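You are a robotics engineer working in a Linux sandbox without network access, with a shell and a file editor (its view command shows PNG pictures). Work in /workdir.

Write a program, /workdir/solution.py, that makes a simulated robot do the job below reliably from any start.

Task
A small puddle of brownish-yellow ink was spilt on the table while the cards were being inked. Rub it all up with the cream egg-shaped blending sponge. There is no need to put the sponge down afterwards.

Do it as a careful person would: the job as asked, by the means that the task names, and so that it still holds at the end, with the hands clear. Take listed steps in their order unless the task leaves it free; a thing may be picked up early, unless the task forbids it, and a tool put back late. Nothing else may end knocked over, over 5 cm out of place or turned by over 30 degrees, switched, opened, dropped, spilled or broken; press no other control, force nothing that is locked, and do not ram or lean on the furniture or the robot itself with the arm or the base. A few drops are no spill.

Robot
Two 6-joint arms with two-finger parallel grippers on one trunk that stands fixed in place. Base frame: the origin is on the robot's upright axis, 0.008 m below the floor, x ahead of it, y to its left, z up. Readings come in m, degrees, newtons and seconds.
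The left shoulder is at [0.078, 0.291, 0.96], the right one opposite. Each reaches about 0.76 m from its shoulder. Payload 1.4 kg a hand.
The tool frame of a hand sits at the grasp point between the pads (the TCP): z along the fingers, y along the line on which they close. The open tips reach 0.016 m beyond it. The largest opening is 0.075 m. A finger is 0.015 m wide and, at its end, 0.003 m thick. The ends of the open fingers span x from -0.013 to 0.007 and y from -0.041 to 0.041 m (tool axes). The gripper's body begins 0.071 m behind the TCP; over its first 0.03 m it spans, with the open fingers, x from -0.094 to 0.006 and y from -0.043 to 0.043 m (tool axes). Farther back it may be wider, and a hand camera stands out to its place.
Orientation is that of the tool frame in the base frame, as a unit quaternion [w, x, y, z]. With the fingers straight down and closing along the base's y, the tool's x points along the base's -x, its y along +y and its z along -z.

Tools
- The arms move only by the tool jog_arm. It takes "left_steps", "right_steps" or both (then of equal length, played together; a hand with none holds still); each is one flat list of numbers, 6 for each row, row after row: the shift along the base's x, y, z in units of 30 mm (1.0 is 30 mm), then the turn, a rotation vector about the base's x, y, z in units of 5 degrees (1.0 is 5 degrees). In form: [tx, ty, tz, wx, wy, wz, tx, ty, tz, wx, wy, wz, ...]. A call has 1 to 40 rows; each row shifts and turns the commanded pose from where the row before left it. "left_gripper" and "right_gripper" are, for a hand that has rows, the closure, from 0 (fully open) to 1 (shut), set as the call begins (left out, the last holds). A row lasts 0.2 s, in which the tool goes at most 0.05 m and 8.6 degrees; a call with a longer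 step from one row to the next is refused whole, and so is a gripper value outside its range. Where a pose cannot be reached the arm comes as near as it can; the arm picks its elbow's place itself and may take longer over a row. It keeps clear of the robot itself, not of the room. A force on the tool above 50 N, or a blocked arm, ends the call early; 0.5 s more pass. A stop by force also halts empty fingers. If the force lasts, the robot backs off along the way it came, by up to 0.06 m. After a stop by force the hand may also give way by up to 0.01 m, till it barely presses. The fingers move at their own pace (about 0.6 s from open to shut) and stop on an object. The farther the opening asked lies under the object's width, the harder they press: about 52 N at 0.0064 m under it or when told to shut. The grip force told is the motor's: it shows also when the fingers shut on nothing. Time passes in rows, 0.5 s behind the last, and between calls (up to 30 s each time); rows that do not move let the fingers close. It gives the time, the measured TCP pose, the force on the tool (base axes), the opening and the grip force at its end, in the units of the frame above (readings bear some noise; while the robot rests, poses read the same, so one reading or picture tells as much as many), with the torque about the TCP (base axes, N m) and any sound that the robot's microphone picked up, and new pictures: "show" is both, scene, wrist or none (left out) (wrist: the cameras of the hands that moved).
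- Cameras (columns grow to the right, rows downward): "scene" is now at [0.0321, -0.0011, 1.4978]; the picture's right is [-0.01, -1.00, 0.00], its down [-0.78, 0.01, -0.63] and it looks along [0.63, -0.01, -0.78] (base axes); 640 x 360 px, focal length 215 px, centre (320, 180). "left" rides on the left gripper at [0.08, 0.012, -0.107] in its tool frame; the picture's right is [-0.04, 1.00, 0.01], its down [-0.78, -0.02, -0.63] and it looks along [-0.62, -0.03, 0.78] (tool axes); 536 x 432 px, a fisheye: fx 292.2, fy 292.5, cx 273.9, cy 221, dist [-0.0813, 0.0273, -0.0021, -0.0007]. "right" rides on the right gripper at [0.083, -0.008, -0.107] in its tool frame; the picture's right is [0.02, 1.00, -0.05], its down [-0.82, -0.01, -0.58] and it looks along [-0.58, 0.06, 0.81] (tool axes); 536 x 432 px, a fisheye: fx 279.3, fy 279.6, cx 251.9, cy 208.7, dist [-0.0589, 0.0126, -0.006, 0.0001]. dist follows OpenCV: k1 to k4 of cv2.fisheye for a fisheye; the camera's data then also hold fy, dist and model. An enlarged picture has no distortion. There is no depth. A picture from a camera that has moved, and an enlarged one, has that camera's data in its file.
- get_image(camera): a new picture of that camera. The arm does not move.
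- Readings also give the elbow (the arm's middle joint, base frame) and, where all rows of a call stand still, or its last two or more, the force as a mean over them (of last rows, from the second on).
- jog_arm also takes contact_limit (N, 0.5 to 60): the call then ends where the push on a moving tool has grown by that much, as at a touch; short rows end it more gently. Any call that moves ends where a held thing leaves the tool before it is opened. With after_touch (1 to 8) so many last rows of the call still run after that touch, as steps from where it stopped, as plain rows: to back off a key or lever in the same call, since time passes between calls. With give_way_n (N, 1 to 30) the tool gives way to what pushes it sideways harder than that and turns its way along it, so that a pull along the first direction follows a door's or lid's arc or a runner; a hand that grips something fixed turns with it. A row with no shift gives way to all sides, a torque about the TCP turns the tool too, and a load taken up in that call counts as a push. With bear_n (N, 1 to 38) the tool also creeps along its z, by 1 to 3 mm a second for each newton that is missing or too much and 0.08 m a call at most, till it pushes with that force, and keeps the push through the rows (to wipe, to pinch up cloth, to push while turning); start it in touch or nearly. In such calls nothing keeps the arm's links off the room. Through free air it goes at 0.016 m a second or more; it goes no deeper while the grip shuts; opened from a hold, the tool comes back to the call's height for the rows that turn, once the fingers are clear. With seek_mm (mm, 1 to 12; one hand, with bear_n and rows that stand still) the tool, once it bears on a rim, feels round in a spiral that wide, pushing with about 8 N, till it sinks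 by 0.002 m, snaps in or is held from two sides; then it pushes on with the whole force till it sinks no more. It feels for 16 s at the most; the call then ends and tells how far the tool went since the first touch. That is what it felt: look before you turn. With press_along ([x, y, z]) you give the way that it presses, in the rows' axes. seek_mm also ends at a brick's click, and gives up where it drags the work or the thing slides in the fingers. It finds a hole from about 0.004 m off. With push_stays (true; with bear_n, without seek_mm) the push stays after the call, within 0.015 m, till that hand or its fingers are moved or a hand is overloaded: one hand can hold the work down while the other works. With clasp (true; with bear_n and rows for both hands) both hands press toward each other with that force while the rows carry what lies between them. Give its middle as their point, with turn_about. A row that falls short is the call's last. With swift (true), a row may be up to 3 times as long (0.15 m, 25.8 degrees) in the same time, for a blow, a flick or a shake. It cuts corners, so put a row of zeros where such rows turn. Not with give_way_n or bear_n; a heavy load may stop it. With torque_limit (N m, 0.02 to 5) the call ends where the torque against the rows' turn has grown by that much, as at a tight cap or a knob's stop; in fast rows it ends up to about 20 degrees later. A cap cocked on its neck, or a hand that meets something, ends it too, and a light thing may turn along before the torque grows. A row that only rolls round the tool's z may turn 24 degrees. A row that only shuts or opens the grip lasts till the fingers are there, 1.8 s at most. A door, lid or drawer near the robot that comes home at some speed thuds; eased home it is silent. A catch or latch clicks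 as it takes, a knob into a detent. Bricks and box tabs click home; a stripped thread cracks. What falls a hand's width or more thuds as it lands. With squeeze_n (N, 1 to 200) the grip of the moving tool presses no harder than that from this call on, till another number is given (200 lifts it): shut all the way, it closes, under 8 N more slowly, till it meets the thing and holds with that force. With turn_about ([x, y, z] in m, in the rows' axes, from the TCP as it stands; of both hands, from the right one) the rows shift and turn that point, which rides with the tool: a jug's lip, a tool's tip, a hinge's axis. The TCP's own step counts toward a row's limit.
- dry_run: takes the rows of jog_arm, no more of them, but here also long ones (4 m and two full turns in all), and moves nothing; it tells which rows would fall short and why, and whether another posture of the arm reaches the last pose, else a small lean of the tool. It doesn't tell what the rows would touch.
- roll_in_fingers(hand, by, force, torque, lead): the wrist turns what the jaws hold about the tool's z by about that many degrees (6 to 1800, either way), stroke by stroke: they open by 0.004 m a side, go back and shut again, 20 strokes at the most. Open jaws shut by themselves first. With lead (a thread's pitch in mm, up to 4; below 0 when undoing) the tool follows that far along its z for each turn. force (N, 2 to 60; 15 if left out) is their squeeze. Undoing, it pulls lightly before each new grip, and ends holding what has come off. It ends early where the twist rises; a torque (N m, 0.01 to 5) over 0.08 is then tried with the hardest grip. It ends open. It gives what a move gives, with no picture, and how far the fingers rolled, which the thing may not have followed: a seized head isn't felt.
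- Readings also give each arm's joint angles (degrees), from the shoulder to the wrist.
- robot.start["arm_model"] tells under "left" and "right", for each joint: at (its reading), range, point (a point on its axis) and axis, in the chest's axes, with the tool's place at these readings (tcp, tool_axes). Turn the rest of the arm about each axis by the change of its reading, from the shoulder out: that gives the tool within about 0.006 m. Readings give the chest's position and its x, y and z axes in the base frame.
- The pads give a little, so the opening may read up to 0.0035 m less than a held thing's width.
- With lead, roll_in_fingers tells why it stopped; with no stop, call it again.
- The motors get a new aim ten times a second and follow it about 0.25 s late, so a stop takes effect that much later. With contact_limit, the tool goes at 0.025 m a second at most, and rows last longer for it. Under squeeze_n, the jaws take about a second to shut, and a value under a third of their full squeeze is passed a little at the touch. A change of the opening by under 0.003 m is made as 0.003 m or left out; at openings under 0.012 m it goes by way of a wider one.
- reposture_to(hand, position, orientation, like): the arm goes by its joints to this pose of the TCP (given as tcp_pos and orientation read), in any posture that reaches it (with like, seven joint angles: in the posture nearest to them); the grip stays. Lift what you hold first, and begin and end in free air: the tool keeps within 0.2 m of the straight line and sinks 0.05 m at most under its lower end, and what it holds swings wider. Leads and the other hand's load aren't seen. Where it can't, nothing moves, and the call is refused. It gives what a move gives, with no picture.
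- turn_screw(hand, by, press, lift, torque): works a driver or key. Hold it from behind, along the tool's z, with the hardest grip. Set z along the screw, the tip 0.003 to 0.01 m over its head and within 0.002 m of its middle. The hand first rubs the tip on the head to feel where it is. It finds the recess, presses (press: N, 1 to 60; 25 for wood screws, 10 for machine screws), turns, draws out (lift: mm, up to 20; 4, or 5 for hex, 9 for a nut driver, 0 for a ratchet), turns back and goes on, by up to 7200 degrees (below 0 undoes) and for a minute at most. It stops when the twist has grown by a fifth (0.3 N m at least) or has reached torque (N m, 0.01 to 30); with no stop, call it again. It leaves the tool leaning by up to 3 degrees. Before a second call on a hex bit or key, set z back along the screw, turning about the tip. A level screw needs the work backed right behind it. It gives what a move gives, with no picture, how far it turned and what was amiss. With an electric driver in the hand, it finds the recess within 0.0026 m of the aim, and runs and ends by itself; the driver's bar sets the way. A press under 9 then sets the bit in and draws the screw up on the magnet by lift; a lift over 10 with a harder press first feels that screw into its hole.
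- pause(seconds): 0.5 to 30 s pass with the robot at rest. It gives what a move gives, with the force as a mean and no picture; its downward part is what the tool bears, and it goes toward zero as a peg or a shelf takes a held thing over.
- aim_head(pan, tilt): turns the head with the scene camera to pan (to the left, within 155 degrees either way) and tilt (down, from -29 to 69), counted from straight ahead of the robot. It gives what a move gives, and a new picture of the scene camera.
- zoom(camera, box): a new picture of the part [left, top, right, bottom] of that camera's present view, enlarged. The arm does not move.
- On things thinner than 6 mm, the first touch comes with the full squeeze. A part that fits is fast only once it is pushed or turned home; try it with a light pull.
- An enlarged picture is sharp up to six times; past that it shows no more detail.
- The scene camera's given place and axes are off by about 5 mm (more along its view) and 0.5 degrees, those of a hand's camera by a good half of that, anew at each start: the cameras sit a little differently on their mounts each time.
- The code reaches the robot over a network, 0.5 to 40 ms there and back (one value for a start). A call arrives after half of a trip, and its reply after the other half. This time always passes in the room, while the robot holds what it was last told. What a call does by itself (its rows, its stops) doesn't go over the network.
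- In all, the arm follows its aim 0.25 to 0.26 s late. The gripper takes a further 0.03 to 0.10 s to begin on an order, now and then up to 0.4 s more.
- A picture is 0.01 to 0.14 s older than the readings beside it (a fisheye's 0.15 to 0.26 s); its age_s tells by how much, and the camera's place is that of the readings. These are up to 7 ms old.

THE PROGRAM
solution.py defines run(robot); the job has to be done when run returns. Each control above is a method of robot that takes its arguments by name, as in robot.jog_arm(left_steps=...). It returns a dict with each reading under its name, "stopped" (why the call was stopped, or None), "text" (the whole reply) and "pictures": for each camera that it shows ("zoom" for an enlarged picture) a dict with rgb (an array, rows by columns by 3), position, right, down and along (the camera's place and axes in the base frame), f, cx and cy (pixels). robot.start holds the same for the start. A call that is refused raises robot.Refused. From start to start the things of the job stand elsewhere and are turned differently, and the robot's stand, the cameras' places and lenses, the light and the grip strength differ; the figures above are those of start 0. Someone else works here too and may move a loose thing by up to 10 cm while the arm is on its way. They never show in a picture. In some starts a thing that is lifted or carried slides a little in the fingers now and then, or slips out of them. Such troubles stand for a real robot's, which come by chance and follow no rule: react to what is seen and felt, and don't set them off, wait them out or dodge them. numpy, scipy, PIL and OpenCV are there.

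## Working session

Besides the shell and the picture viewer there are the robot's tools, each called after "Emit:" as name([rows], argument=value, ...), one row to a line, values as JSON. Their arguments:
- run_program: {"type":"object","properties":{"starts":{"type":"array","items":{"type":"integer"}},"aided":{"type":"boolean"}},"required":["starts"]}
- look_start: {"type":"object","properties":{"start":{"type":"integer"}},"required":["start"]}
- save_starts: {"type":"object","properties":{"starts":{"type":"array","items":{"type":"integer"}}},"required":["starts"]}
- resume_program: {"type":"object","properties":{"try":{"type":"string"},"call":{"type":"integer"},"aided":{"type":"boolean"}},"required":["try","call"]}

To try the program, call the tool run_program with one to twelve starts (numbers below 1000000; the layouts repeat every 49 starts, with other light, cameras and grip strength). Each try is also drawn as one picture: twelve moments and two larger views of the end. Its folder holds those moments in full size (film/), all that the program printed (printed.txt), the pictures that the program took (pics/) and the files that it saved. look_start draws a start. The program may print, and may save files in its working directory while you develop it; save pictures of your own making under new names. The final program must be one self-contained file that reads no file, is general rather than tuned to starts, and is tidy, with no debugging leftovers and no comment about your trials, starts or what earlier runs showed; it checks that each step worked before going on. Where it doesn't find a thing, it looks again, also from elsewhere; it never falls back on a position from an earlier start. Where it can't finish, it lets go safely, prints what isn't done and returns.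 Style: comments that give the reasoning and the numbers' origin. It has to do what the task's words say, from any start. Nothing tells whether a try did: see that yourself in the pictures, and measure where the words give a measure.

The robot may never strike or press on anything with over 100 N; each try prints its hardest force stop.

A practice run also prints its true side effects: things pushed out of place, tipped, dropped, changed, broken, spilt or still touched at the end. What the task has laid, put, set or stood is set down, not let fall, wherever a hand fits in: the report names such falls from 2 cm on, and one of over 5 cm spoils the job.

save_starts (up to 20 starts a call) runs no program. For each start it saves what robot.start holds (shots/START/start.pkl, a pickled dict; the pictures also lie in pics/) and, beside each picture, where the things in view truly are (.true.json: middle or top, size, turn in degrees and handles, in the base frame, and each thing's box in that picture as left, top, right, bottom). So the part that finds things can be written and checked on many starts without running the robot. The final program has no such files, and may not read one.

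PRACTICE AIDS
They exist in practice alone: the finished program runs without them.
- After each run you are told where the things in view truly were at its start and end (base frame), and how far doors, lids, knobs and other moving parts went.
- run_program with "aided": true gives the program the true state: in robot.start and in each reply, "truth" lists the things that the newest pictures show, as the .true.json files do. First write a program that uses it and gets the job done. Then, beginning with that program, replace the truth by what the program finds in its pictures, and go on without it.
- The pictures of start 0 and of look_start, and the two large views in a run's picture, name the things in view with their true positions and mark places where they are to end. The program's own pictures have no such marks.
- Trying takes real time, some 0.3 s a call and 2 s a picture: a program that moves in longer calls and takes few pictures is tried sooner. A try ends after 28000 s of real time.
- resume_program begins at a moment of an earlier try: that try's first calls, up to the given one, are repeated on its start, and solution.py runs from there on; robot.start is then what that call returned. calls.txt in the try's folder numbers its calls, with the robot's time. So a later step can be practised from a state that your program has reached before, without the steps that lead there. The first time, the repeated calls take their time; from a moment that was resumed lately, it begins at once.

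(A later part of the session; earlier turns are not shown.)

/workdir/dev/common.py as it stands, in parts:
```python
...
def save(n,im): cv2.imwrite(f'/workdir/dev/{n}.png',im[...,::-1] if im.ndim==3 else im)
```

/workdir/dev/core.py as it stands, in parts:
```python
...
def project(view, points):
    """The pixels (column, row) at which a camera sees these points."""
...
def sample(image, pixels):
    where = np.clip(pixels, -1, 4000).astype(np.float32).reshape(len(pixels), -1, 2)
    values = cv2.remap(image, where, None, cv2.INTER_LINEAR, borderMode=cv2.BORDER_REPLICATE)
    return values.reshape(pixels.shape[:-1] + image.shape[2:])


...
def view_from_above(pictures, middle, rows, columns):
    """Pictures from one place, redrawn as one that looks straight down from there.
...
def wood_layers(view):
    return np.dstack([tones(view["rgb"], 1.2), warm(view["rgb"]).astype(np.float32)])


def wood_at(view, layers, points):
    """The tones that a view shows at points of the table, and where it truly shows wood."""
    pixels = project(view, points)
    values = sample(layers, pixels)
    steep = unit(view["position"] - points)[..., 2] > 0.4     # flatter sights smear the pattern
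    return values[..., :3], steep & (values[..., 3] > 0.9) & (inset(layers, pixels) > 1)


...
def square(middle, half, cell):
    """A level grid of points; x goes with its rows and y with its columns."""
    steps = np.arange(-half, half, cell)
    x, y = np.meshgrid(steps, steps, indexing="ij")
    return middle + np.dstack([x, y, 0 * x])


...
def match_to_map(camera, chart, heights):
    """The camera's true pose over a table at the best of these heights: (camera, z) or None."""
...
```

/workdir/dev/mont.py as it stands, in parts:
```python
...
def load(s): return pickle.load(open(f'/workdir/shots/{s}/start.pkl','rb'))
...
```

```bash
cd /workdir; cat dev/core.py | sed -n 420,1200p
```

```text
    def __init__(self, robot):
        self.robot = robot
        self.heights = []

    @property
    def z(self):
        """The measured height; before that, the middle of the range serves as a scale."""
        return np.mean(self.heights or TABLE_HEIGHTS)

    def aim(self, pan, tilt):
        self.scene = self.robot.aim_head(pan=pan, tilt=tilt)["pictures"]["scene"]

    def enlarged(self, pixel, width):
        size = np.array(self.scene["rgb"].shape[1::-1])
        half = size * width / size[0] / 2
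        pixel = np.clip(pixel, half, size - half)
        box = [int(edge) for edge in (*(pixel - half), *(pixel + half))]
        return self.robot.zoom(camera="scene", box=box)["pictures"]["zoom"]

    def survey(self):
        """Map all that the arms reach, from four overlapping pictures of about 1 mm a pixel."""
        middle = np.array([0.56, -0.02, self.z])
        centre = project(self.scene, middle - [0.06, 0.0, 0.0])   # the near half looks larger
        width = 0.72 * self.scene["f"]
        tiles = [self.enlarged(centre + width * np.array(offset), width)
                 for offset in itertools.product((-0.47, 0.47), (-0.25, 0.25))]
        self.chart = view_from_above(tiles, middle, 680, 880)
        self.tone = tones(self.chart["rgb"])
        self.slope = grain_slope(self.tone)
        self.contrast = self.tone - bare_wood(self.tone, self.slope)

    def sponge(self):
        seeds = peaks(pale_spots(self.contrast) / clutter(self.contrast), 16)
        return find_sponge(self.chart, self.tone, self.contrast, seeds, self)

    def puddle(self):
        score, outline = max(ink_candidates(self.tone, self.contrast, self.slope),
                             key=lambda found: found[0], default=(0, None))
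        return Puddle(self, outline) if score > 25 else None

    def room(self, points):
        """How far bare wood reaches round these points, up to the edge or the next thing."""
        plain = np.linalg.norm(cv2.GaussianBlur(self.contrast, (0, 0), 3), axis=2) < 0.5
        tint = self.tone[..., 1] + self.tone[..., 2]
        wooden = warm(self.chart["rgb"])
        wooden &= cv2.GaussianBlur(tint, (0, 0), 3) < np.median(tint[wooden]) + 0.4
        distance = ndimage.distance_transform_edt(plain & wooden).astype(np.float32)
        metres = (self.chart["position"][2] - self.z) / self.chart["f"]
        return metres * sample(distance, project(self.chart, level(points) + self.z * UP))


class Puddle:
    """The ink's outline as first seen, and close views that tell how much of it is left."""

    def __init__(self, table, outline):
        self.table, self.chart, self.outline = table, table.chart, outline
        self.spot = self.rim.mean(axis=0)
        self.before = self.close_view()
        self.last = self.before

    @property
    def rim(self):
        return on_plane(self.chart, self.outline, self.table.z)

    def close_view(self):
        scene = self.table.scene
        picture = self.table.enlarged(project(scene, self.spot), 0.45 * scene["f"])
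        picture = dict(picture, rgb=cv2.GaussianBlur(picture["rgb"].astype(np.float32), (0, 0), 0.7))
        return view_from_above([picture], self.spot, 150, 240)

    def inspect(self):
        view = self.close_view()
        self.last = view
        return np.zeros((0, 3)), True


# ------------------------------------------------------------------------ what arms reach

def shoulder(side):
    return np.array([0.06, 0.3 * OUTWARD[side], 0.96])


def joints_for(side, position, rotation):
    """Joint angles for tool poses, and the distance from the shoulder to the wrist."""
    wrist = position + rotation @ WRIST_IN_TOOL - shoulder(side)
    swing = np.arctan2(wrist[..., 1], wrist[..., 0])
    in_plane = Rotation.from_rotvec(-swing[..., None] * UP).as_matrix() @ rotation @ FINGERS_DOWN
    pitch = np.arctan2(in_plane[..., 0, 2], in_plane[..., 2, 2])
    sway = -np.arcsin(np.clip(in_plane[..., 1, 2], -1, 1))
    roll = np.arctan2(in_plane[..., 1, 0], in_plane[..., 1, 1])
    out = np.hypot(wrist[..., 0], wrist[..., 1]) - SHOULDER_OUT + WRIST_DROP * np.sin(pitch)
    up = wrist[..., 2] + WRIST_DROP * np.cos(pitch)
    span = np.hypot(out, up)
    cosine = (span ** 2 - UPPER_ARM ** 2 - FOREARM ** 2) / (2 * UPPER_ARM * FOREARM)
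    bend = np.arccos(np.clip(cosine, -1, 1))
    lean = np.arctan2(out, up) - np.arctan2(FOREARM * np.sin(bend),
                                            UPPER_ARM + FOREARM * np.cos(bend))
    elbow = bend + FOREARM_KINK
    joints = np.stack([swing, lean, elbow, np.pi + pitch - lean - elbow, sway, roll], axis=-1)
    return np.degrees(joints), span


def pose_for(side, joints):
    """The tool poses for rows of joint angles."""
    swing, lean, elbow, wrist, sway, roll = np.radians(joints).T
    pitch, forearm = lean + elbow + wrist - np.pi, lean + elbow - FOREARM_KINK
    out = (SHOULDER_OUT + UPPER_ARM * np.sin(lean) + FOREARM * np.sin(forearm)
           - WRIST_DROP * np.sin(pitch))
    up = UPPER_ARM * np.cos(lean) + FOREARM * np.cos(forearm) - WRIST_DROP * np.cos(pitch)
    turn = (Rotation.from_rotvec(swing[:, None] * UP)
            * Rotation.from_euler("YXZ", np.column_stack([pitch, sway, roll])))
    rotation = turn.as_matrix() @ FINGERS_DOWN
    offset = np.column_stack([out * np.cos(swing), out * np.sin(swing), up])
    return shoulder(side) + offset - rotation @ WRIST_IN_TOOL, rotation


def slack(side, position, rotation):
    """How far tool poses keep from the arm's limits (the ranges of the arm model).

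    0 is at a limit; 1 leaves room for the centimetre by which command, reading and truth differ.
    """
    joints, span = joints_for(side, position, rotation)
    wrist = (np.array([88, 88, 118]) - np.abs(joints[..., 3:])) / [6, 10, 10]
    return np.minimum(wrist.min(axis=-1), (UPPER_ARM + FOREARM - span) / 0.012)


def tool_axes(order, angles):
    """Tool orientations: from fingers down, turned by these Euler angles."""
    return Rotation.from_euler(order, angles, degrees=True).as_matrix() @ FINGERS_DOWN


def within_reach(side, position, rotation, wanted=0.8):
    """The orientation, with the fingers leaning outward just enough to get to the position."""
    axis = np.cross(unit(level(position - shoulder(side))), UP)
    leans = np.radians(np.arange(0, 50, 2))[:, None] * axis
    options = Rotation.from_rotvec(leans).as_matrix() @ rotation
    return options[np.argmax(np.minimum(slack(side, position, options), wanted))]


def depth(rotation, points):
    """How far the lowest of these points of the hand lies under the held sponge's middle."""
    return (-rotation[..., 2, :] @ (np.atleast_2d(points) - HOLD_IN_TOOL).T).max(axis=-1)


def fingertips(opening):
    half = opening / 2 + 0.0035
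    return list(itertools.product((-0.013, 0.007), (-half, half), (0.016,)))


def cheapest(rotations, cost, allowed):
    cost = np.where(allowed, cost, np.inf)
    return cost.min(), rotations[cost.argmin()]


def plan_grip(hand, middle, heading, radius):
    """The cost and the orientation of the best grip on a lying sponge.

    Best is from straight above and across its waist. To reach farther the hand may turn askew,
    pitch, or bank a little, while its tips and its camera stay clear of the table.
    """
    askew, pitch, bank = (a.ravel() for a in np.meshgrid(
        np.arange(-180, 180, 10), np.arange(-8, 45, 4), np.arange(-12, 13, 4)))
    rotations = tool_axes("ZXY", np.column_stack([heading + askew, bank, -pitch]))
    off_waist = np.abs((askew + 90) % 180 - 90)
    roll = (heading + askew - bearing(middle - shoulder(hand.side)) + 180) % 360 - 180
    cost = (off_waist / 25) ** 2 + (pitch / 30) ** 2 + (bank / 10) ** 2 + (roll / 120) ** 4
    return cheapest(rotations, cost,
                    (hand.slack(middle, rotations) >= 1)
                    & (depth(rotations, fingertips(0.075)) < radius - 0.003)
                    & (depth(rotations, CAMERA_IN_TOOL) < radius - 0.045))


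def strokes_over(hand, ink, margin, shift=0.0):
    """The corners of a zigzag that covers the inked points.

    The strokes run across the arm, so that they need no extra reach, and 9 mm apart: the
    sponge's foot is over 20 mm wide, so each place is passed at least twice. They overshoot by
    22 mm, as the soft arm and the foam trail their command by about that.
    """
    outward = unit(level(ink.mean(axis=0) - shoulder(hand.side)))
    across = np.cross(UP, outward)
    out, side = ink @ outward, ink @ across
    count = int(np.ceil((np.ptp(out) + 2 * margin) / 0.009)) + 1
    ends = [side.min() - margin - 0.022, side.max() + margin + 0.022]
    corners = []
    for line in np.linspace(out.max() + margin, out.min() - margin, count):
        corners += [line * outward + end * across + ink[0, 2] * UP for end in ends]
        ends.reverse()
    return np.array(corners)


def plan_rub(hand, corners):
    """The cost and the orientation for rubbing along a zigzag.

    Best is the one in which most foam stands out under the fingertips.
    """
    lean, roll = (a.ravel() for a in np.meshgrid(np.arange(0, 66, 3), np.arange(-105, 106, 15)))
    swing = np.full(lean.shape, bearing(corners.mean(axis=0) - shoulder(hand.side)))
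    rotations = tool_axes("ZYZ", np.column_stack([swing, -lean, roll]))
    foam = np.linalg.norm(rotations[:, 2] * PINCHED_HALF_SIZE, axis=1)
    standing_out = np.minimum(foam - depth(rotations, fingertips(0.008)), 0.013)
    cost = (0.013 - standing_out) / 0.002 + (lean / 35) ** 2 + (roll / 120) ** 2
    reach = np.min([hand.slack(corner + 0.02 * UP, rotations) for corner in corners], axis=0)
    return cheapest(rotations, cost, (reach >= 0.8) & (depth(rotations, CAMERA_IN_TOOL) < -0.035))


def plan_handover(giver, taker, table, puddle, radius):
    """Where and how turned to set the held sponge down, so that the other hand grips it best."""
    spots = square(np.array([0.5, 0.0, table.z + radius]), 0.18, 0.02).reshape(-1, 3)
    from_ink = np.linalg.norm(level(spots[:, None] - puddle.rim), axis=2).min(axis=1)
    room = np.minimum(table.room(spots), from_ink)
    stretch = np.maximum(np.linalg.norm(spots - shoulder(taker.side), axis=1),
                         np.linalg.norm(spots - shoulder(giver.side), axis=1) - 0.03)
    # 70 mm of room let the egg rock and roll a little without meeting the ink or the edge.
    order = np.argsort(np.maximum(stretch, 0.45) + 5 * np.maximum(0.07 - room, 0) - 0.1 * room)
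    best_cost, best = np.inf, None
    for spot, turn in itertools.product(spots[order[:3]], range(-180, 180, 20)):
        lying = Rotation.from_euler("z", turn, degrees=True).as_matrix() @ giver.rotation
        rotation = giver.within_reach(spot + CARRY * UP, lying)
        if (giver.slack(spot, rotation) < 0.8 or depth(rotation, CAMERA_IN_TOOL) > radius - 0.045):
            continue
        tipped = np.degrees(Rotation.from_matrix(rotation @ lying.T).magnitude())
        cost = (plan_grip(taker, spot, bearing(rotation[:, 1]) + 90, radius)[0]
                + (tipped / 15) ** 2 + (turn / 200) ** 2)
        if cost < best_cost:
            best_cost, best = cost, (spot, rotation)
    if best is None:
        raise Unfinished("there is no free place at which to pass the sponge to the other hand")
    return best


# --------------------------------------------------------------------------------- a hand

class Hand:
    """One arm. Its `place` is the true place of the point at which it holds the sponge."""

    def __init__(self, robot, side, table):
        self.robot, self.side, self.table = robot, side, table
        self.shift, self.turn = np.zeros(3), np.eye(3)      # from the readings to the truth
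        self.parked = False
        self.closure = 0.0
        self.read(robot.start)

    def read(self, reply):
        w, x, y, z = reply[self.side + "_orientation"]
        self.read_position = np.array(reply[self.side + "_tcp_pos"])
        self.read_rotation = Rotation.from_quat([x, y, z, w]).as_matrix()
        self.width = reply[self.side + "_gripper_width"]

    @property
    def rotation(self):
        return self.turn @ self.read_rotation

    @property
    def place(self):
        return self.read_position + self.shift + self.rotation @ HOLD_IN_TOOL

    @property
    def holding(self):
        return self.closure == 1 and self.width > EMPTY_WIDTH

    def as_read(self, place, rotation):
        """What the motors would read with the hand truly in this pose."""
        return place - rotation @ HOLD_IN_TOOL - self.shift, self.turn.T @ rotation

    def slack(self, place, rotation):
        return slack(self.side, *self.as_read(place, rotation))

    def within_reach(self, place, rotation, wanted=0.8):
        return self.turn @ within_reach(self.side, *self.as_read(place, rotation), wanted)

    def jog(self, shifts, turns=None, **options):
        """Play rows of shifts (m) and turns (degrees); False if the robot ended them early."""
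        turns = np.zeros_like(shifts) if turns is None else turns
        rows = np.hstack([shifts / 0.03, turns / 5])
        for first in range(0, len(rows), 40):
            reply = self.robot.jog_arm(**options, **{
                self.side + "_steps": rows[first:first + 40].ravel().tolist(),
                self.side + "_gripper": self.closure})
            self.read(reply)
            if reply["stopped"]:
                return False
        return True

    def set_fingers(self, closure):
        self.closure = closure
        self.jog(np.zeros((6, 3)), squeeze_n=SQUEEZE_N)

    def move(self, place, rotation, step=0.02, straight=False):
        """Go to a pose, by at most `step` and 5 degrees a row.

        The joints turn evenly, which keeps all the way within their ranges; the height changes
        evenly too. With `straight`, the place keeps to a straight line.
        """
        position, rotation = self.as_read(place, self.within_reach(place, rotation, 0.5))
        first = joints_for(self.side, self.read_position, self.read_rotation)[0]
        last = joints_for(self.side, position, rotation)[0]
        count = 1 + int(max(np.linalg.norm(position - self.read_position) / step,
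                            np.linalg.norm(last - first) / 5))
        positions, rotations = pose_for(self.side, np.linspace(first, last, count + 1))
        line = np.linspace(positions[0], positions[-1], count + 1)
        wanted = line if straight else level(positions) + line * UP
        for share in (1.0, 0.75, 0.5, 0.25, 0.0):
            way = positions + share * (wanted - positions)
            if np.all(slack(self.side, way, rotations)[1:-1] > 0.3):
                break
        turns = Rotation.from_matrix(rotations[1:] @ rotations[:-1].transpose(0, 2, 1))
        rest = np.zeros((1, 3))     # lets the arm come to rest before it is read
        return self.jog(np.vstack([np.diff(way, axis=0), rest]),
                        np.vstack([turns.as_rotvec(degrees=True), rest]))

    def settle(self, place, rotation, tolerance, step=0.008):
        """Go straight to a pose, and add to the command what friction has held back."""
        for _ in range(4):
            if not self.move(place, rotation, step, straight=True):
                return False
            if np.linalg.norm(self.place - place) < tolerance:
                break
        return True

    def rise(self, z, tolerance=0.008):
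        """Go straight up to a height, if the hand is lower."""
        if self.place[2] < z - tolerance:
            self.settle(level(self.place) + z * UP, self.rotation, tolerance, step=0.015)

    def park(self):
        """Go up, then beside the trunk, out of the head camera's sight of the table."""
        if not self.parked:
            self.rise(self.table.z + 0.025 + HOVER if self.table.heights else TRAVEL_Z - 0.03)
            self.move(np.array([0.25, 0.45 * OUTWARD[self.side], TRAVEL_Z]), FINGERS_DOWN)
            self.parked = True

    def look(self, learn_height=False):
        """Find the hand's true pose from its camera. Returns that camera's view, or None."""
        table = self.table
        picture = self.robot.get_image(camera=self.side)["pictures"][self.side]
        lever = self.read_position - picture["position"]
        guess = moved_camera(picture, self.shift + lever - self.turn @ lever,
                             Rotation.from_matrix(self.turn))
        heights = table.z + np.array([-0.01, 0, 0.01]) if table.heights else TABLE_HEIGHTS
        match = match_to_map(guess, table.chart, heights)
        if match is None:
            return None
        camera, z = match
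        axes = ("right", "down", "along")
        turn = Rotation.align_vectors([camera[a] for a in axes], [picture[a] for a in axes])[0]
        # Pictures fix everything but the scale about the head camera; the readings give that.
        head = table.chart["position"]
        baseline = (camera["position"] - head) / (head[2] - z)
        expected = self.read_position - turn.apply(lever) - head
        drop = expected @ baseline / (baseline @ baseline)
        # The readings are off by millimetres and up to 6 degrees; far more is a false match.
        if np.degrees(turn.magnitude()) > 14 or np.linalg.norm(drop * baseline - expected) > 0.04:
            return None
        if learn_height:
            table.heights.append(head[2] - drop)
        camera["position"] = head + baseline * (head[2] - table.z)
        self.turn = turn.as_matrix()
        self.shift = camera["position"] + turn.apply(lever) - self.read_position
        return camera

    def spot_sponge(self, near):
        """The sponge as this hand's camera sees it within 13 cm of a place, or None."""
        camera = self.look(learn_height=True)
        if camera is None:
            return None
        view = view_from_above([camera], near, 320, 320)
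        tone, wood = tones(view["rgb"]), warm(view["rgb"])
        contrast = tone - np.median(tone[wood], axis=0)
        lit = contrast[..., 0] > -0.5       # the black fingers are pale in tint only
        seeds = np.vstack([project(view, near), peaks(pale_spots(contrast) * lit, 4)])
        return find_sponge(view, tone, contrast, seeds, self.table)


# -------------------------------------------------------------------------------- the job

class Job:
    def __init__(self, robot):
        self.table = Table(robot)
        self.hands = [Hand(robot, side, self.table) for side in OUTWARD]
        self.sponge = self.puddle = None

    def look_around(self):
        """Find the sponge, and at first the puddle, from up to four aims of the head."""
        for hand in self.hands:
            hand.park()
        for pan, tilt in ((0, 52), (0, 52)):
            self.table.aim(pan, tilt)
            self.table.survey()
            self.sponge = self.table.sponge()
            self.puddle = self.puddle or self.table.puddle()
            if self.sponge and self.puddle:
                return
        raise Unfinished("the puddle was not found" if self.sponge else "the sponge was not found")

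    def measure_table(self):
        """Let each hand look inward along the table from a safe height."""
        for ahead in (0.46, 0.52, 0.40):
            for hand in self.hands:
                outward = OUTWARD[hand.side]
                hand.parked = False
                hand.move(np.array([ahead, 0.2 * outward, TRAVEL_Z]), tool_axes("z", -80 * outward))
                hand.look(learn_height=True)
            if self.table.heights:
                return
        raise Unfinished("the table's height could not be measured")

    def choose_hands(self):
        """The hand that picks the sponge up and the one that rubs; one for both if it can."""
        sponge = self.sponge
        grip = {h: plan_grip(h, sponge.middle, sponge.heading, sponge.radius)[0] for h in self.hands}
        rub = {h: plan_rub(h, strokes_over(h, self.puddle.rim, 0.004))[0] for h in self.hands}
        costs = {(a, b): grip[a] + rub[b] + 2.0 * (a is not b)
                 for a, b in itertools.product(self.hands, repeat=2)}
        best = min(costs, key=costs.get)
        if not np.isfinite(costs[best]):
            raise Unfinished("the sponge or the ink lies out of reach")
        return best

    def pick_up(self, hand):
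        """Try once to take the sponge. `self.sponge` is left as last seen, None if it is lost."""
        for other in self.hands:
            if other is not hand:
                other.park()
        hand.parked = False
        planned = self.sponge
        rotation = plan_grip(hand, planned.middle, planned.heading, planned.radius)[1]
        hand.rise(planned.middle[2] + HOVER)
        hand.move(planned.middle + HOVER * UP, rotation)
        # The sponge may be moved at any time, so it is looked for again before each step.
        for height, tolerance in ((0.012, 0.004), (0.0, 0.002)):
            self.sponge = hand.spot_sponge(self.sponge.middle)
            if (self.sponge is None or np.linalg.norm(self.sponge.middle - planned.middle) > 0.012
                    or abs((self.sponge.heading - planned.heading + 90) % 180 - 90) > 25):
                return False
            over = level(self.sponge.middle) + hand.place * UP
            if np.linalg.norm(over - hand.place) > 0.006:
                hand.settle(over, rotation, 0.006)
            if not hand.settle(self.sponge.middle + height * UP, rotation, tolerance):
                return False
        hand.set_fingers(1.0)
        if hand.holding:
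            hand.rise(self.sponge.middle[2] + CARRY, tolerance=0.004)
        if not hand.holding:
            self.let_go(hand)
        return hand.holding

    def let_go(self, hand):
        """Open the fingers, lift them clear and see where the sponge lies."""
        near = level(hand.place) + self.sponge.middle * UP
        hand.set_fingers(0.0)
        hand.rise(near[2] + HOVER)
        self.sponge = hand.spot_sponge(near)

    def carry(self, hand, place, rotation):
        """Take the sponge to just over a place; False if it slipped out on the way."""
        over = level(place) + (self.table.z + self.sponge.radius + CARRY) * UP
        hand.rise(over[2], tolerance=0.005)
        if hand.holding:
            hand.move(over, rotation, step=0.012)
        return hand.holding

    def set_down(self, hand, place, rotation):
        """Lower the sponge till it rests on the table, and let go."""
        if self.carry(hand, place, rotation):
            hand.look()
            hand.settle(level(place) + (self.table.z + self.sponge.radius) * UP, rotation, 0.003)
        self.let_go(hand)

    def fetch_sponge(self):
        """Get the sponge into the hand that is to rub, and return that hand."""
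        for _ in range(12):
            if self.sponge is None:
                self.look_around()
            picker, rubber = self.choose_hands()
            if self.pick_up(picker):
                if picker is rubber:
                    return rubber
                self.set_down(picker, *plan_handover(picker, rubber, self.table, self.puddle,
                                                     self.sponge.radius))
        raise Unfinished("the sponge could not be picked up")

    def rub(self, hand, ink, margin):
        """One round of strokes over the inked points; False if it was cut short."""
        corners = strokes_over(hand, ink, margin)
        rotation = plan_rub(hand, corners)[1]
        if not self.carry(hand, ink.mean(axis=0), rotation):
            return False
        hand.look()
        rotation = plan_rub(hand, corners)[1]
        hand.settle(ink.mean(axis=0) + (self.sponge.radius + 0.004) * UP, rotation, 0.005)
        way = np.vstack([hand.place, corners])
        press = dict(bear_n=PRESS_N, press_along=[0, 0, -1])
        done = hand.holding and hand.jog(np.zeros((8, 3)), **press)
        legs = level(np.diff(way, axis=0))
        for pair in zip(legs[::2], legs[1::2]):
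            counts = 1 + (np.linalg.norm(pair, axis=1) / 0.006).astype(int)
            rows = np.repeat(pair / counts[:, None], counts, axis=0)
            done = done and hand.holding and hand.jog(rows, **press)
        return done and hand.holding

    def clean(self):
        self.look_around()
        self.measure_table()
        hand = self.fetch_sponge()
        for _ in range(3):
            if not hand.holding:
                self.let_go(hand)
                hand = self.fetch_sponge()
            self.rub(hand, self.puddle.rim, 0.004)
            aside = self.puddle.rim.mean(axis=0) + [-0.04, 0.16 * OUTWARD[hand.side], 0]
            upright = tool_axes("z", bearing(aside - shoulder(hand.side)))
            if self.carry(hand, aside, upright):
                self.puddle.inspect()
        self.set_down(hand, aside, upright)
        self.look_around()


def run(robot):
    job = Job(robot)
    try:
        job.clean()
    except (Unfinished, robot.Refused) as reason:
        print("Not done:", reason)
```

```bash
cd /workdir; cat dev/debug.py; cat dev/views.py; cat dev/common.py; cat dev/t4.py; ls runs | tail -20
```

```text
import pickle as _pk, time as _tm
_LOG=[]
np.set_printoptions(precision=3,suppress=True,linewidth=200)
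_out=[]
def _say(*a): _out.append(' '.join(str(x) for x in a))
class _Spy:
    def __init__(s,r): s._r=r;s.start=r.start;s.Refused=r.Refused;s.truth=None;s.t=0;s.n=0
    def __getattr__(s,n):
        f=getattr(s._r,n)
        def g(**k):
            r=f(**k);s.n+=1;_LOG.append((n,k,r));s.t=r.get('clock',s.t)
            if r.get('pictures'):
                for t in r.get('truth',[]):
                    if 'sponge' in t['name']: s.truth=t['centre']
            odd=[l for l in r['text'].split('\n') if not l.startswith(('left_','right_','chest','head','clock')) and 'joints allow' not in l and 'times; it' not in l and l!='taken' and l.strip()]
            if r['stopped'] or odd: _say('  !!',s.n,s.t,n,r['stopped'],odd)
            if 'bear_n' in k and _V:
                side='left' if 'left_steps' in k else 'right'
                _say('     bear',s.n,r[side+'_tcp_pos'],r[side+'_wrist_force'],r[side+'_gripper_width'])
            return r
        return g
_V=0
def _sp(s): return None if s is None else '%s h%.0f r%.4f sl%.2f rg%.3f'%(s.middle,s.heading,s.radius,s.slimness,s.raggedness)
def _wrap(c,n,fmt):
    f=getattr(c,n)
    def g(s,*a,**k):
        r=f(s,*a,**k);_say('#%d'%_S.n,_S.t,n,fmt(s,r,*a));return r
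    setattr(c,n,g)
def _pose(h):
    q,sp=joints_for(h.side,h.read_position,h.read_rotation)
    return '%s place %s h %.1f tip %.1f lean %.0f roll %.0f span %.3f w %.4f'%(h.side,h.place,(h.place[2]-h.table.z)*1000,(h.place[2]-h.table.z-depth(h.rotation,fingertips(h.width)))*1000,np.degrees(np.arccos(-h.rotation[2,2])),q[5],sp,h.width)
_rc=refine_camera;_Q=[0]
def refine_camera(*a):
    r=_rc(*a);_Q[0]=r[1];return r
_wrap(Hand,'look',lambda s,r,*a:'%s q%.2f z %.4f shift %s turn %s | %s'%('ok' if r else 'FAIL',_Q[0],s.table.z,(s.shift*1000).round(),Rotation.from_matrix(s.turn).as_rotvec(degrees=True).round(1),_pose(s)))
_wrap(Hand,'spot_sponge',lambda s,r,*a:'%s truth %s'%(_sp(r),_S.truth))
_wrap(Hand,'set_fingers',lambda s,r,*a:_pose(s))
_wrap(Table,'sponge',lambda s,r,*a:'%s truth %s'%(_sp(r),_S.truth))
_wrap(Table,'puddle',lambda s,r,*a:r and r.spot)
_wrap(Job,'choose_hands',lambda s,r,*a:[h.side for h in r]+[round(float(plan_grip(h,s.sponge.middle,s.sponge.heading,s.sponge.radius)[0]),1) for h in s.hands]+[round(float(plan_rub(h,strokes_over(h,s.puddle.rim,0.004))[0]),1) for h in s.hands])
_wrap(Job,'pick_up',lambda s,r,h,*a:'%s %s'%(r,_pose(h)))
def _rubbed(s,r,h,*a):
    if _V:
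        k=(h.shift,h.turn);h.look();h.shift,h.turn=k
    return '%s %s truth %s'%(r,_pose(h),_S.truth)
_wrap(Job,'rub',_rubbed)
_VIEWS=[]
def _insp(s,r,*a):
    if not _VIEWS:_VIEWS.append(dict(s.before,outline=project(s.before,s.rim),slope=s.table.slope))
    _VIEWS.append(s.last);return len(r[0]),r[1:]
_wrap(Puddle,'inspect',_insp)
_run=run
def run(robot):
    global _S
    _S=_Spy(robot)
    try:_run(_S)
    finally:
        _pk.dump(_LOG,open('log.pkl','wb'));_pk.dump(_VIEWS,open('views.pkl','wb'));open('dbg.txt','w').write('\n'.join(_out)+'\n')
from common import *
import sys,re
rows=[]
for pat in sys.argv[1:]:
  for d in sorted(glob.glob(f'../runs/{pat}'),key=lambda d:int(d.split('start')[1])):
    V=pickle.load(open(d+'/views.pkl','rb'))
    if not V: continue
    if len(V)>4: V=V[:3]+V[-1:]
    ims=[]
    for v in V:
        im=v['rgb'][15:-15,55:-55];m=np.median(im,(0,1));ims.append(cv2.resize(np.clip((im/m-1)*330+128,0,255).astype('u1'),None,fx=1.4,fy=1.4))
    while len(ims)<4: ims.append(0*ims[0])
    r=np.hstack(ims);cv2.putText(r,d.split('start')[1],(3,18),0,.6,(255,255,255),2);rows.append(r)
save('a',grid(rows,2))
import pickle,json,glob,numpy as np,cv2
def truth(s):
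    for c in ['scene','left','right']:
        for t in json.load(open(f'/workdir/shots/{s}/pics/000_{c}.true.json'))['things']:
            if 'sponge' in t['name']: return t
def table_z(s):
    t=truth(s); return t['centre'][2]-0.9*(t['top_z']-t['centre'][2])
def proj(p,P):
    d=P-p['position']; z=d@p['along']
    return p['cx']+p['f']*(d@p['right'])/z, p['cy']+p.get('fy',p['f'])*(d@p['down'])/z
def ortho(pics,z,x0=0.75,y0=0.35,h=450,w=700,res=0.001):
    X,Y=np.meshgrid(x0-np.arange(h)*res,y0-np.arange(w)*res,indexing='ij')
    P=np.dstack([X,Y,np.full_like(X,z)])
    out=np.zeros((h,w,3),np.uint8)
    for p in pics:
        u,v=proj(p,P); H,W=p['rgb'].shape[:2]
        ok=(u>-1)&(u<W)&(v>-1)&(v<H)
        im=cv2.remap(p['rgb'],(u-.5).astype('f4'),(v-.5).astype('f4'),cv2.INTER_LINEAR,borderMode=cv2.BORDER_REPLICATE)
        out[ok]=im[ok]
    return out
def grid(ims,n):
    ims=list(ims)
    while len(ims)%n: ims.append(np.zeros_like(ims[0]))
    return np.vstack([np.hstack(ims[i:i+n]) for i in range(0,len(ims),n)])
def save(n,im): cv2.imwrite(f'/workdir/dev/{n}.png',im[...,::-1] if im.ndim==3 else im)
from common import *
import core as C,time
np.set_printoptions(precision=0,suppress=True)
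M=pickle.load(open('maps.pkl','rb'))
class R: pass
for s,m in M.items():
    r=R();r.start=pickle.load(open(f'../shots/{s}/start.pkl','rb'))
    J=C.Job(r);T=J.table;T.chart=m;T.tone=C.tones(m['rgb']);T.slope=C.grain_slope(T.tone);T.contrast=T.tone-C.bare_wood(T.tone,T.slope)
    sp=T.sponge();T.heights=[table_z(s)];t=truth(s);c=np.array(t['corners'])[:,:2];ax=np.linalg.svd(c-c.mean(0))[2][0]
    cand=sorted(C.ink_candidates(T.tone,T.contrast,T.slope),key=lambda x:-x[0]);o=cand[0][1]
    sec=[x[0] for x in cand if np.linalg.norm(x[1].mean(0)-o.mean(0))>20]+[0]
    rim=C.on_plane(m,o,T.z)
    g=[C.plan_grip(h,sp.middle,sp.heading,sp.radius)[0] for h in J.hands];w=[C.plan_rub(h,C.strokes_over(h,rim,.004)) for h in J.hands]
    print(s,(sp.middle-t['centre'])*1000,'dyaw %.0f r %.1f/%.1f'%((sp.heading-C.bearing(ax)+90)%180-90,sp.radius*1000,(t['top_z']-T.z)*500),'ink %.0f %.0f'%(cand[0][0],sec[0]),rim.mean(0)[:2]*100,'grip %.1f %.1f'%tuple(g),'rub',['%.1f/%.0f'%(a,np.degrees(np.arccos(-b[2,2]))) for a,b in w])
004_start7
004_start8
004_start9
005_start0
006_start12
006_start15
006_start16
006_start18
006_start21
006_start23
006_start25
006_start28
006_start31
006_start32
006_start33
006_start37
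007_start0
008_start0
008_start1
008_start21
```

```bash
cd /workdir; cat runs/008_start21/dbg.txt | cut -c1-260 | head -30; echo; grep -v bear runs/008_start0/dbg.txt | cut -c1-260; ls runs/008_start21 runs/008_start21/pics | head -60; nproc
```

```text
#9 12.9 sponge [ 0.581 -0.053  0.897] h-78 r0.0222 sl1.42 rg0.045 truth [0.545, -0.053, 0.934]
#10 12.9 puddle [0.734 0.099 0.875]
  !! 12 17.9 get_image None ['taken']
#12 17.9 look ok q0.67 z 0.9178 shift [-1. -1. -3.] turn [0.8 0.6 0.3] | left place [0.453 0.199 1.057] h 139.0 tip 119.9 lean 17 roll -60 span 0.473 w 0.0751
  !! 14 22.6 get_image None ['taken']
#14 22.6 look ok q0.66 z 0.9144 shift [ 4. 11.  2.] turn [ 0.6 -2.2 -0.6] | right place [ 0.461 -0.189  1.064] h 149.9 tip 128.8 lean 21 roll 60 span 0.476 w 0.0751
#14 22.6 choose_hands ['left', 'left', 2.1, 2.2, 6.4, inf]
  !! 17 30.6 get_image None ['taken']
#17 30.6 look FAIL q0.57 z 0.9144 shift [-1. -1. -3.] turn [0.8 0.6 0.3] | left place [ 0.55  -0.048  0.999] h 84.5 tip 67.6 lean 43 roll -32 span 0.512 w 0.0751
#17 30.6 spot_sponge None truth [0.545, -0.053, 0.934]
#17 30.6 pick_up False left place [ 0.55  -0.048  0.999] h 84.5 tip 67.6 lean 43 roll -32 span 0.512 w 0.0751
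#23 38.4 sponge [ 0.546 -0.049  0.935] h-78 r0.0209 sl1.41 rg0.045 truth [0.545, -0.053, 0.934]
#23 38.4 choose_hands ['left', 'left', 2.1, 2.2, 6.4, inf]
  !! 25 45.5 get_image None ['taken']
#25 45.5 look FAIL q0.55 z 0.9144 shift [-1. -1. -3.] turn [0.8 0.6 0.3] | left place [ 0.544 -0.049  0.998] h 83.3 tip 66.7 lean 43 roll -31 span 0.508 w 0.0751
#25 45.5 spot_sponge None truth [0.545, -0.053, 0.934]
#25 45.5 pick_up False left place [ 0.544 -0.049  0.998] h 83.3 tip 66.7 lean 43 roll -31 span 0.508 w 0.0751
#31 53.3 sponge [ 0.546 -0.05   0.935] h-78 r0.0209 sl1.42 rg0.045 truth [0.545, -0.053, 0.934]
#31 53.3 choose_hands ['left', 'left', 2.1, 2.3, 6.4, inf]
  !! 33 60.5 get_image None ['taken']
#33 60.5 look FAIL q0.55 z 0.9144 shift [-1. -1. -3.] turn [0.8 0.6 0.3] | left place [ 0.545 -0.047  1.001] h 86.2 tip 69.5 lean 44 roll -31 span 0.508 w 0.0751
#33 60.5 spot_sponge None truth [0.545, -0.053, 0.934]
#33 60.5 pick_up False left place [ 0.545 -0.047  1.001] h 86.2 tip 69.5 lean 44 roll -31 span 0.508 w 0.0751
#39 68.3 sponge [ 0.546 -0.05   0.935] h-78 r0.0209 sl1.42 rg0.044 truth [0.545, -0.053, 0.934]
#39 68.3 choose_hands ['left', 'left', 2.1, 2.3, 6.4, inf]
  !! 41 75.4 get_image None ['taken']
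#41 75.4 look FAIL q0.56 z 0.9144 shift [-1. -1. -3.] turn [0.8 0.6 0.3] | left place [ 0.543 -0.047  1.001] h 86.7 tip 70.0 lean 43 roll -31 span 0.507 w 0.0751
#41 75.4 spot_sponge None truth [0.545, -0.053, 0.934]
#41 75.4 pick_up False left place [ 0.543 -0.047  1.001] h 86.7 tip 70.0 lean 43 roll -31 span 0.507 w 0.0751
#47 83.2 sponge [ 0.546 -0.05   0.935] h-78 r0.0209 sl1.42 rg0.045 truth [0.545, -0.053, 0.934]

#9 12.3 sponge [0.393 0.013 0.893] h-92 r0.0178 sl1.40 rg0.044 truth [0.42, 0.012, 0.849]
#10 12.3 puddle [0.46  0.12  0.875]
  !! 12 17.2 get_image None ['taken']
#12 17.2 look ok q0.68 z 0.8323 shift [-3.  9.  5.] turn [1.5 2.  1.3] | left place [0.453 0.209 1.065] h 233.1 tip 214.8 lean 16 roll -60 span 0.474 w 0.0750
  !! 14 22.0 get_image None ['taken']
#14 22.0 look ok q0.59 z 0.8293 shift [-4. -7.  7.] turn [-1.3  1.2 -1. ] | right place [ 0.45  -0.209  1.067] h 237.9 tip 219.1 lean 17 roll 60 span 0.473 w 0.0750
#14 22.0 choose_hands ['left', 'left', 0.0, 0.0, 0.2, 3.6]
  !! 17 29.6 get_image None ['taken']
#17 29.6 look ok q0.79 z 0.8304 shift [ 4. 12.  4.] turn [2.9 0.9 0.9] | left place [0.429 0.017 0.911] h 80.9 tip 72.4 lean 2 roll -51 span 0.502 w 0.0750
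#17 29.6 spot_sponge [0.42  0.014 0.85 ] h-100 r0.0198 sl1.35 rg0.032 truth [0.42, 0.012, 0.849]
  !! 21 34.1 get_image None ['taken']
#21 34.1 look ok q0.83 z 0.8310 shift [ 4. 11.  3.] turn [3. 1. 1.] | left place [0.42  0.014 0.864] h 33.5 tip 26.2 lean 0 roll -50 span 0.481 w 0.0750
#21 34.1 spot_sponge [0.42  0.014 0.85 ] h-99 r0.0194 sl1.33 rg0.035 truth [0.42, 0.012, 0.849]
#25 41.9 set_fingers left place [0.419 0.015 0.846] h 14.7 tip 7.6 lean 0 roll -50 span 0.477 w 0.0081
#28 44.8 pick_up True left place [0.42  0.015 0.866] h 35.1 tip 27.9 lean 1 roll -50 span 0.484 w 0.0081
  !! 30 47.9 get_image None ['taken']
#30 47.9 look ok q0.78 z 0.8310 shift [-2.  7.  2.] turn [2.  2.  0.4] | left place [0.483 0.124 0.864] h 33.2 tip 24.8 lean 8 roll -0 span 0.464 w 0.0081
  !! 44 103.7 get_image None ['taken']
#44 103.7 look ok q0.72 z 0.8310 shift [ 2. 16.  3.] turn [2.6 0.9 1.4] | left place [0.464 0.115 0.844] h 13.3 tip 3.3 lean 16 roll 7 span 0.422 w 0.0081
#43 103.7 rub True left place [0.46  0.107 0.843] h 12.5 tip 2.7 lean 14 roll 7 span 0.422 w 0.0081 truth [0.463, 0.109, 0.848]
#49 111.0 inspect (0, (True,))
  !! 51 114.6 get_image None ['taken']
#51 114.6 look ok q0.76 z 0.8310 shift [-2.  9.  3.] turn [1.8 2.1 1. ] | left place [0.489 0.132 0.872] h 41.1 tip 32.5 lean 9 roll -0 span 0.465 w 0.0081
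  !! 64 169.6 get_image None ['taken']
#64 169.6 look ok q0.72 z 0.8310 shift [ 1. 13.  3.] turn [2.5 1.  1.2] | left place [0.46  0.108 0.845] h 13.7 tip 3.8 lean 15 roll 6 span 0.425 w 0.0081
#63 169.6 rub True left place [0.457 0.103 0.844] h 13.0 tip 3.3 lean 14 roll 6 span 0.425 w 0.0081 truth [0.46, 0.104, 0.848]
#69 177.0 inspect (0, (True,))
  !! 71 180.5 get_image None ['taken']
#71 180.5 look ok q0.76 z 0.8310 shift [-1.  9.  3.] turn [1.9 2.1 1. ] | left place [0.489 0.129 0.871] h 40.5 tip 31.9 lean 9 roll -0 span 0.464 w 0.0081
  !! 86 237.4 get_image None ['taken']
#86 237.4 look ok q0.72 z 0.8310 shift [ 1. 14.  3.] turn [2.5 1.  1.2] | left place [0.461 0.107 0.844] h 13.5 tip 3.6 lean 15 roll 6 span 0.427 w 0.0081
#85 237.4 rub True left place [0.459 0.102 0.844] h 13.0 tip 3.3 lean 14 roll 6 span 0.427 w 0.0081 truth [0.462, 0.103, 0.848]
#91 244.8 inspect (0, (True,))
  !! 93 245.7 get_image None ['taken']
#93 245.7 look ok q0.76 z 0.8310 shift [-2.  4.  4.] turn [0.9 2.1 0.6] | left place [0.448 0.284 0.868] h 37.4 tip 30.3 lean 1 roll -1 span 0.432 w 0.0081
#97 251.4 set_fingers left place [0.449 0.29  0.848] h 17.2 tip 10.0 lean 0 roll -0 span 0.427 w 0.0750
  !! 100 254.0 get_image None ['taken']
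#100 254.0 look ok q0.73 z 0.8304 shift [-2.  4.  4.] turn [0.9 2.2 0.6] | left place [0.45  0.289 0.91 ] h 79.9 tip 72.6 lean 1 roll -0 span 0.452 w 0.0750
#100 254.0 spot_sponge [0.45  0.289 0.85 ] h174 r0.0195 sl1.36 rg0.037 truth [0.452, 0.285, 0.849]
#106 259.1 sponge [0.451 0.288 0.85 ] h176 r0.0194 sl1.34 rg0.036 truth [0.452, 0.285, 0.849]
runs/008_start21:
calls.txt
dbg.txt
film
film.png
log.pkl
pics
printed.txt
solution.py
views.pkl

runs/008_start21/pics:
000_left.json
000_left.png
000_right.json
000_right.png
000_scene.json
000_scene.png
007_scene.json
007_scene.png
008_zoom.json
008_zoom.png
009_zoom.json
009_zoom.png
010_zoom.json
010_zoom.png
011_zoom.json
011_zoom.png
012_zoom.json
012_zoom.png
014_left.json
014_left.png
017_right.json
017_right.png
021_left.json
021_left.png
024_scene.json
024_scene.png
025_zoom.json
025_zoom.png
026_zoom.json
026_zoom.png
027_zoom.json
027_zoom.png
028_zoom.json
028_zoom.png
031_left.json
031_left.png
034_scene.json
034_scene.png
035_zoom.json
035_zoom.png
036_zoom.json
036_zoom.png
037_zoom.json
037_zoom.png
038_zoom.json
038_zoom.png
041_left.json
041_left.png
2
```

```bash
cd /workdir; python -c "
import cv2,numpy as np
a=cv2.imread('runs/008_start21/pics/021_left.png');b=cv2.imread('runs/008_start21/pics/007_scene.png')
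b=np.vstack([b,np.zeros((72,640,3),'u1')])
cv2.imwrite('dev/a.png',np.hstack([a,b]))"
```

```text
(no output)
```

View /workdir/dev/a.png

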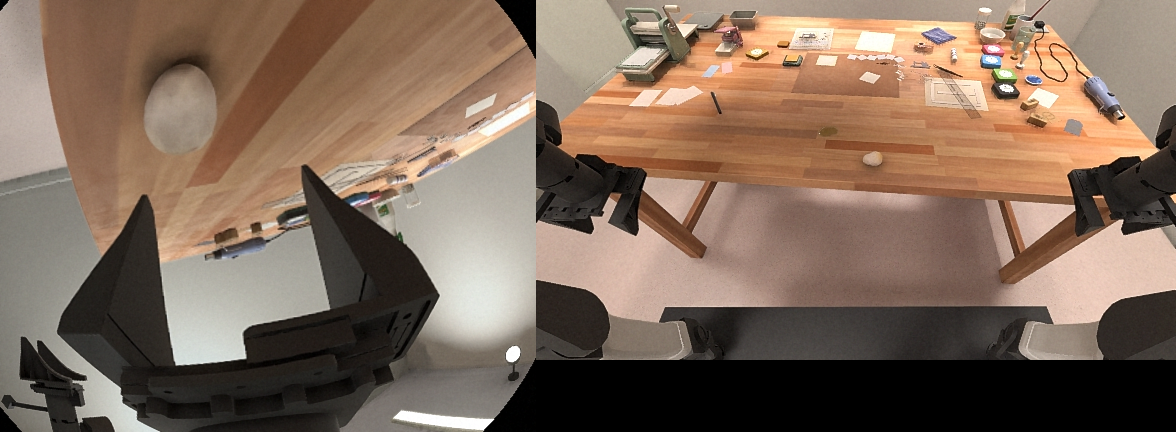

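```bash
cd /workdir/dev; cat > t5.py <<'E'
from common import *
import core as C,sys,time
from scipy.spatial.transform import Rotation
np.set_printoptions(precision=3,suppress=True)
d=sys.argv[1];z=float(sys.argv[2])
L=pickle.load(open(f'../runs/{d}/log.pkl','rb'))
tiles=[r['pictures']['zoom'] for n,k,r in L if n=='zoom'][:4]
chart=C.view_from_above(tiles,np.array([0.56,-0.02,0.875]),680,880)
pics=[list(r['pictures'].values())[0] for n,k,r in L if n=='get_image']
for p in pics[:5]:
    t=time.time();m=C.match_to_map(p,chart,z+np.array([-0.01,0,0.01]))
    if m is None: print(None);continue
    c,zz=m;axes=("right","down","along")
    turn=Rotation.align_vectors([c[a] for a in axes],[p[a] for a in axes])[0]
    print(p['position'],zz,(c['position']-p['position'])*1000,turn.as_rotvec(degrees=True),time.time()-t)
p=pics[2]
pts=C.square(np.array([0.6,-0.1,z]),0.3,0.001)[::-1,::-1]
a,s=C.wood_at(p,C.wood_layers(p),pts);b,s2=C.wood_at(chart,C.wood_layers(chart),pts)
A=C.sample(p['rgb'],C.project(p,pts))*(0.5+0.5*s[...,None]);B=C.sample(chart['rgb'],C.project(chart,pts))*(0.5+0.5*s2[...,None])
save('a',np.hstack([A,B]).astype('u1'))
E
python t5.py 008_start21 0.9144
```

```text
[0.416 0.292 1.164] 0.9243999999999155 [-5.147 -6.373  2.645] [0.824 0.593 0.321] 0.33484983444213867
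[ 0.418 -0.298  1.164] 0.9043999999998326 [ 6.399  5.009 -6.331] [ 0.644 -2.212 -0.633] 0.34065914154052734
[0.507 0.087 1.032] 0.9244000000000278 [ -9.498 -45.799 -40.432] [  9.975 -13.166  13.517] 0.2893092632293701
[0.499 0.085 1.031] 0.9143999999999812 [ -0.238 -47.859 -45.878] [ 10.229 -12.914  13.956] 0.30939435958862305
[0.5   0.087 1.033] 0.9244000000000282 [ -6.776 -47.942 -40.425] [  9.863 -13.21   13.527] 0.31295275688171387
```

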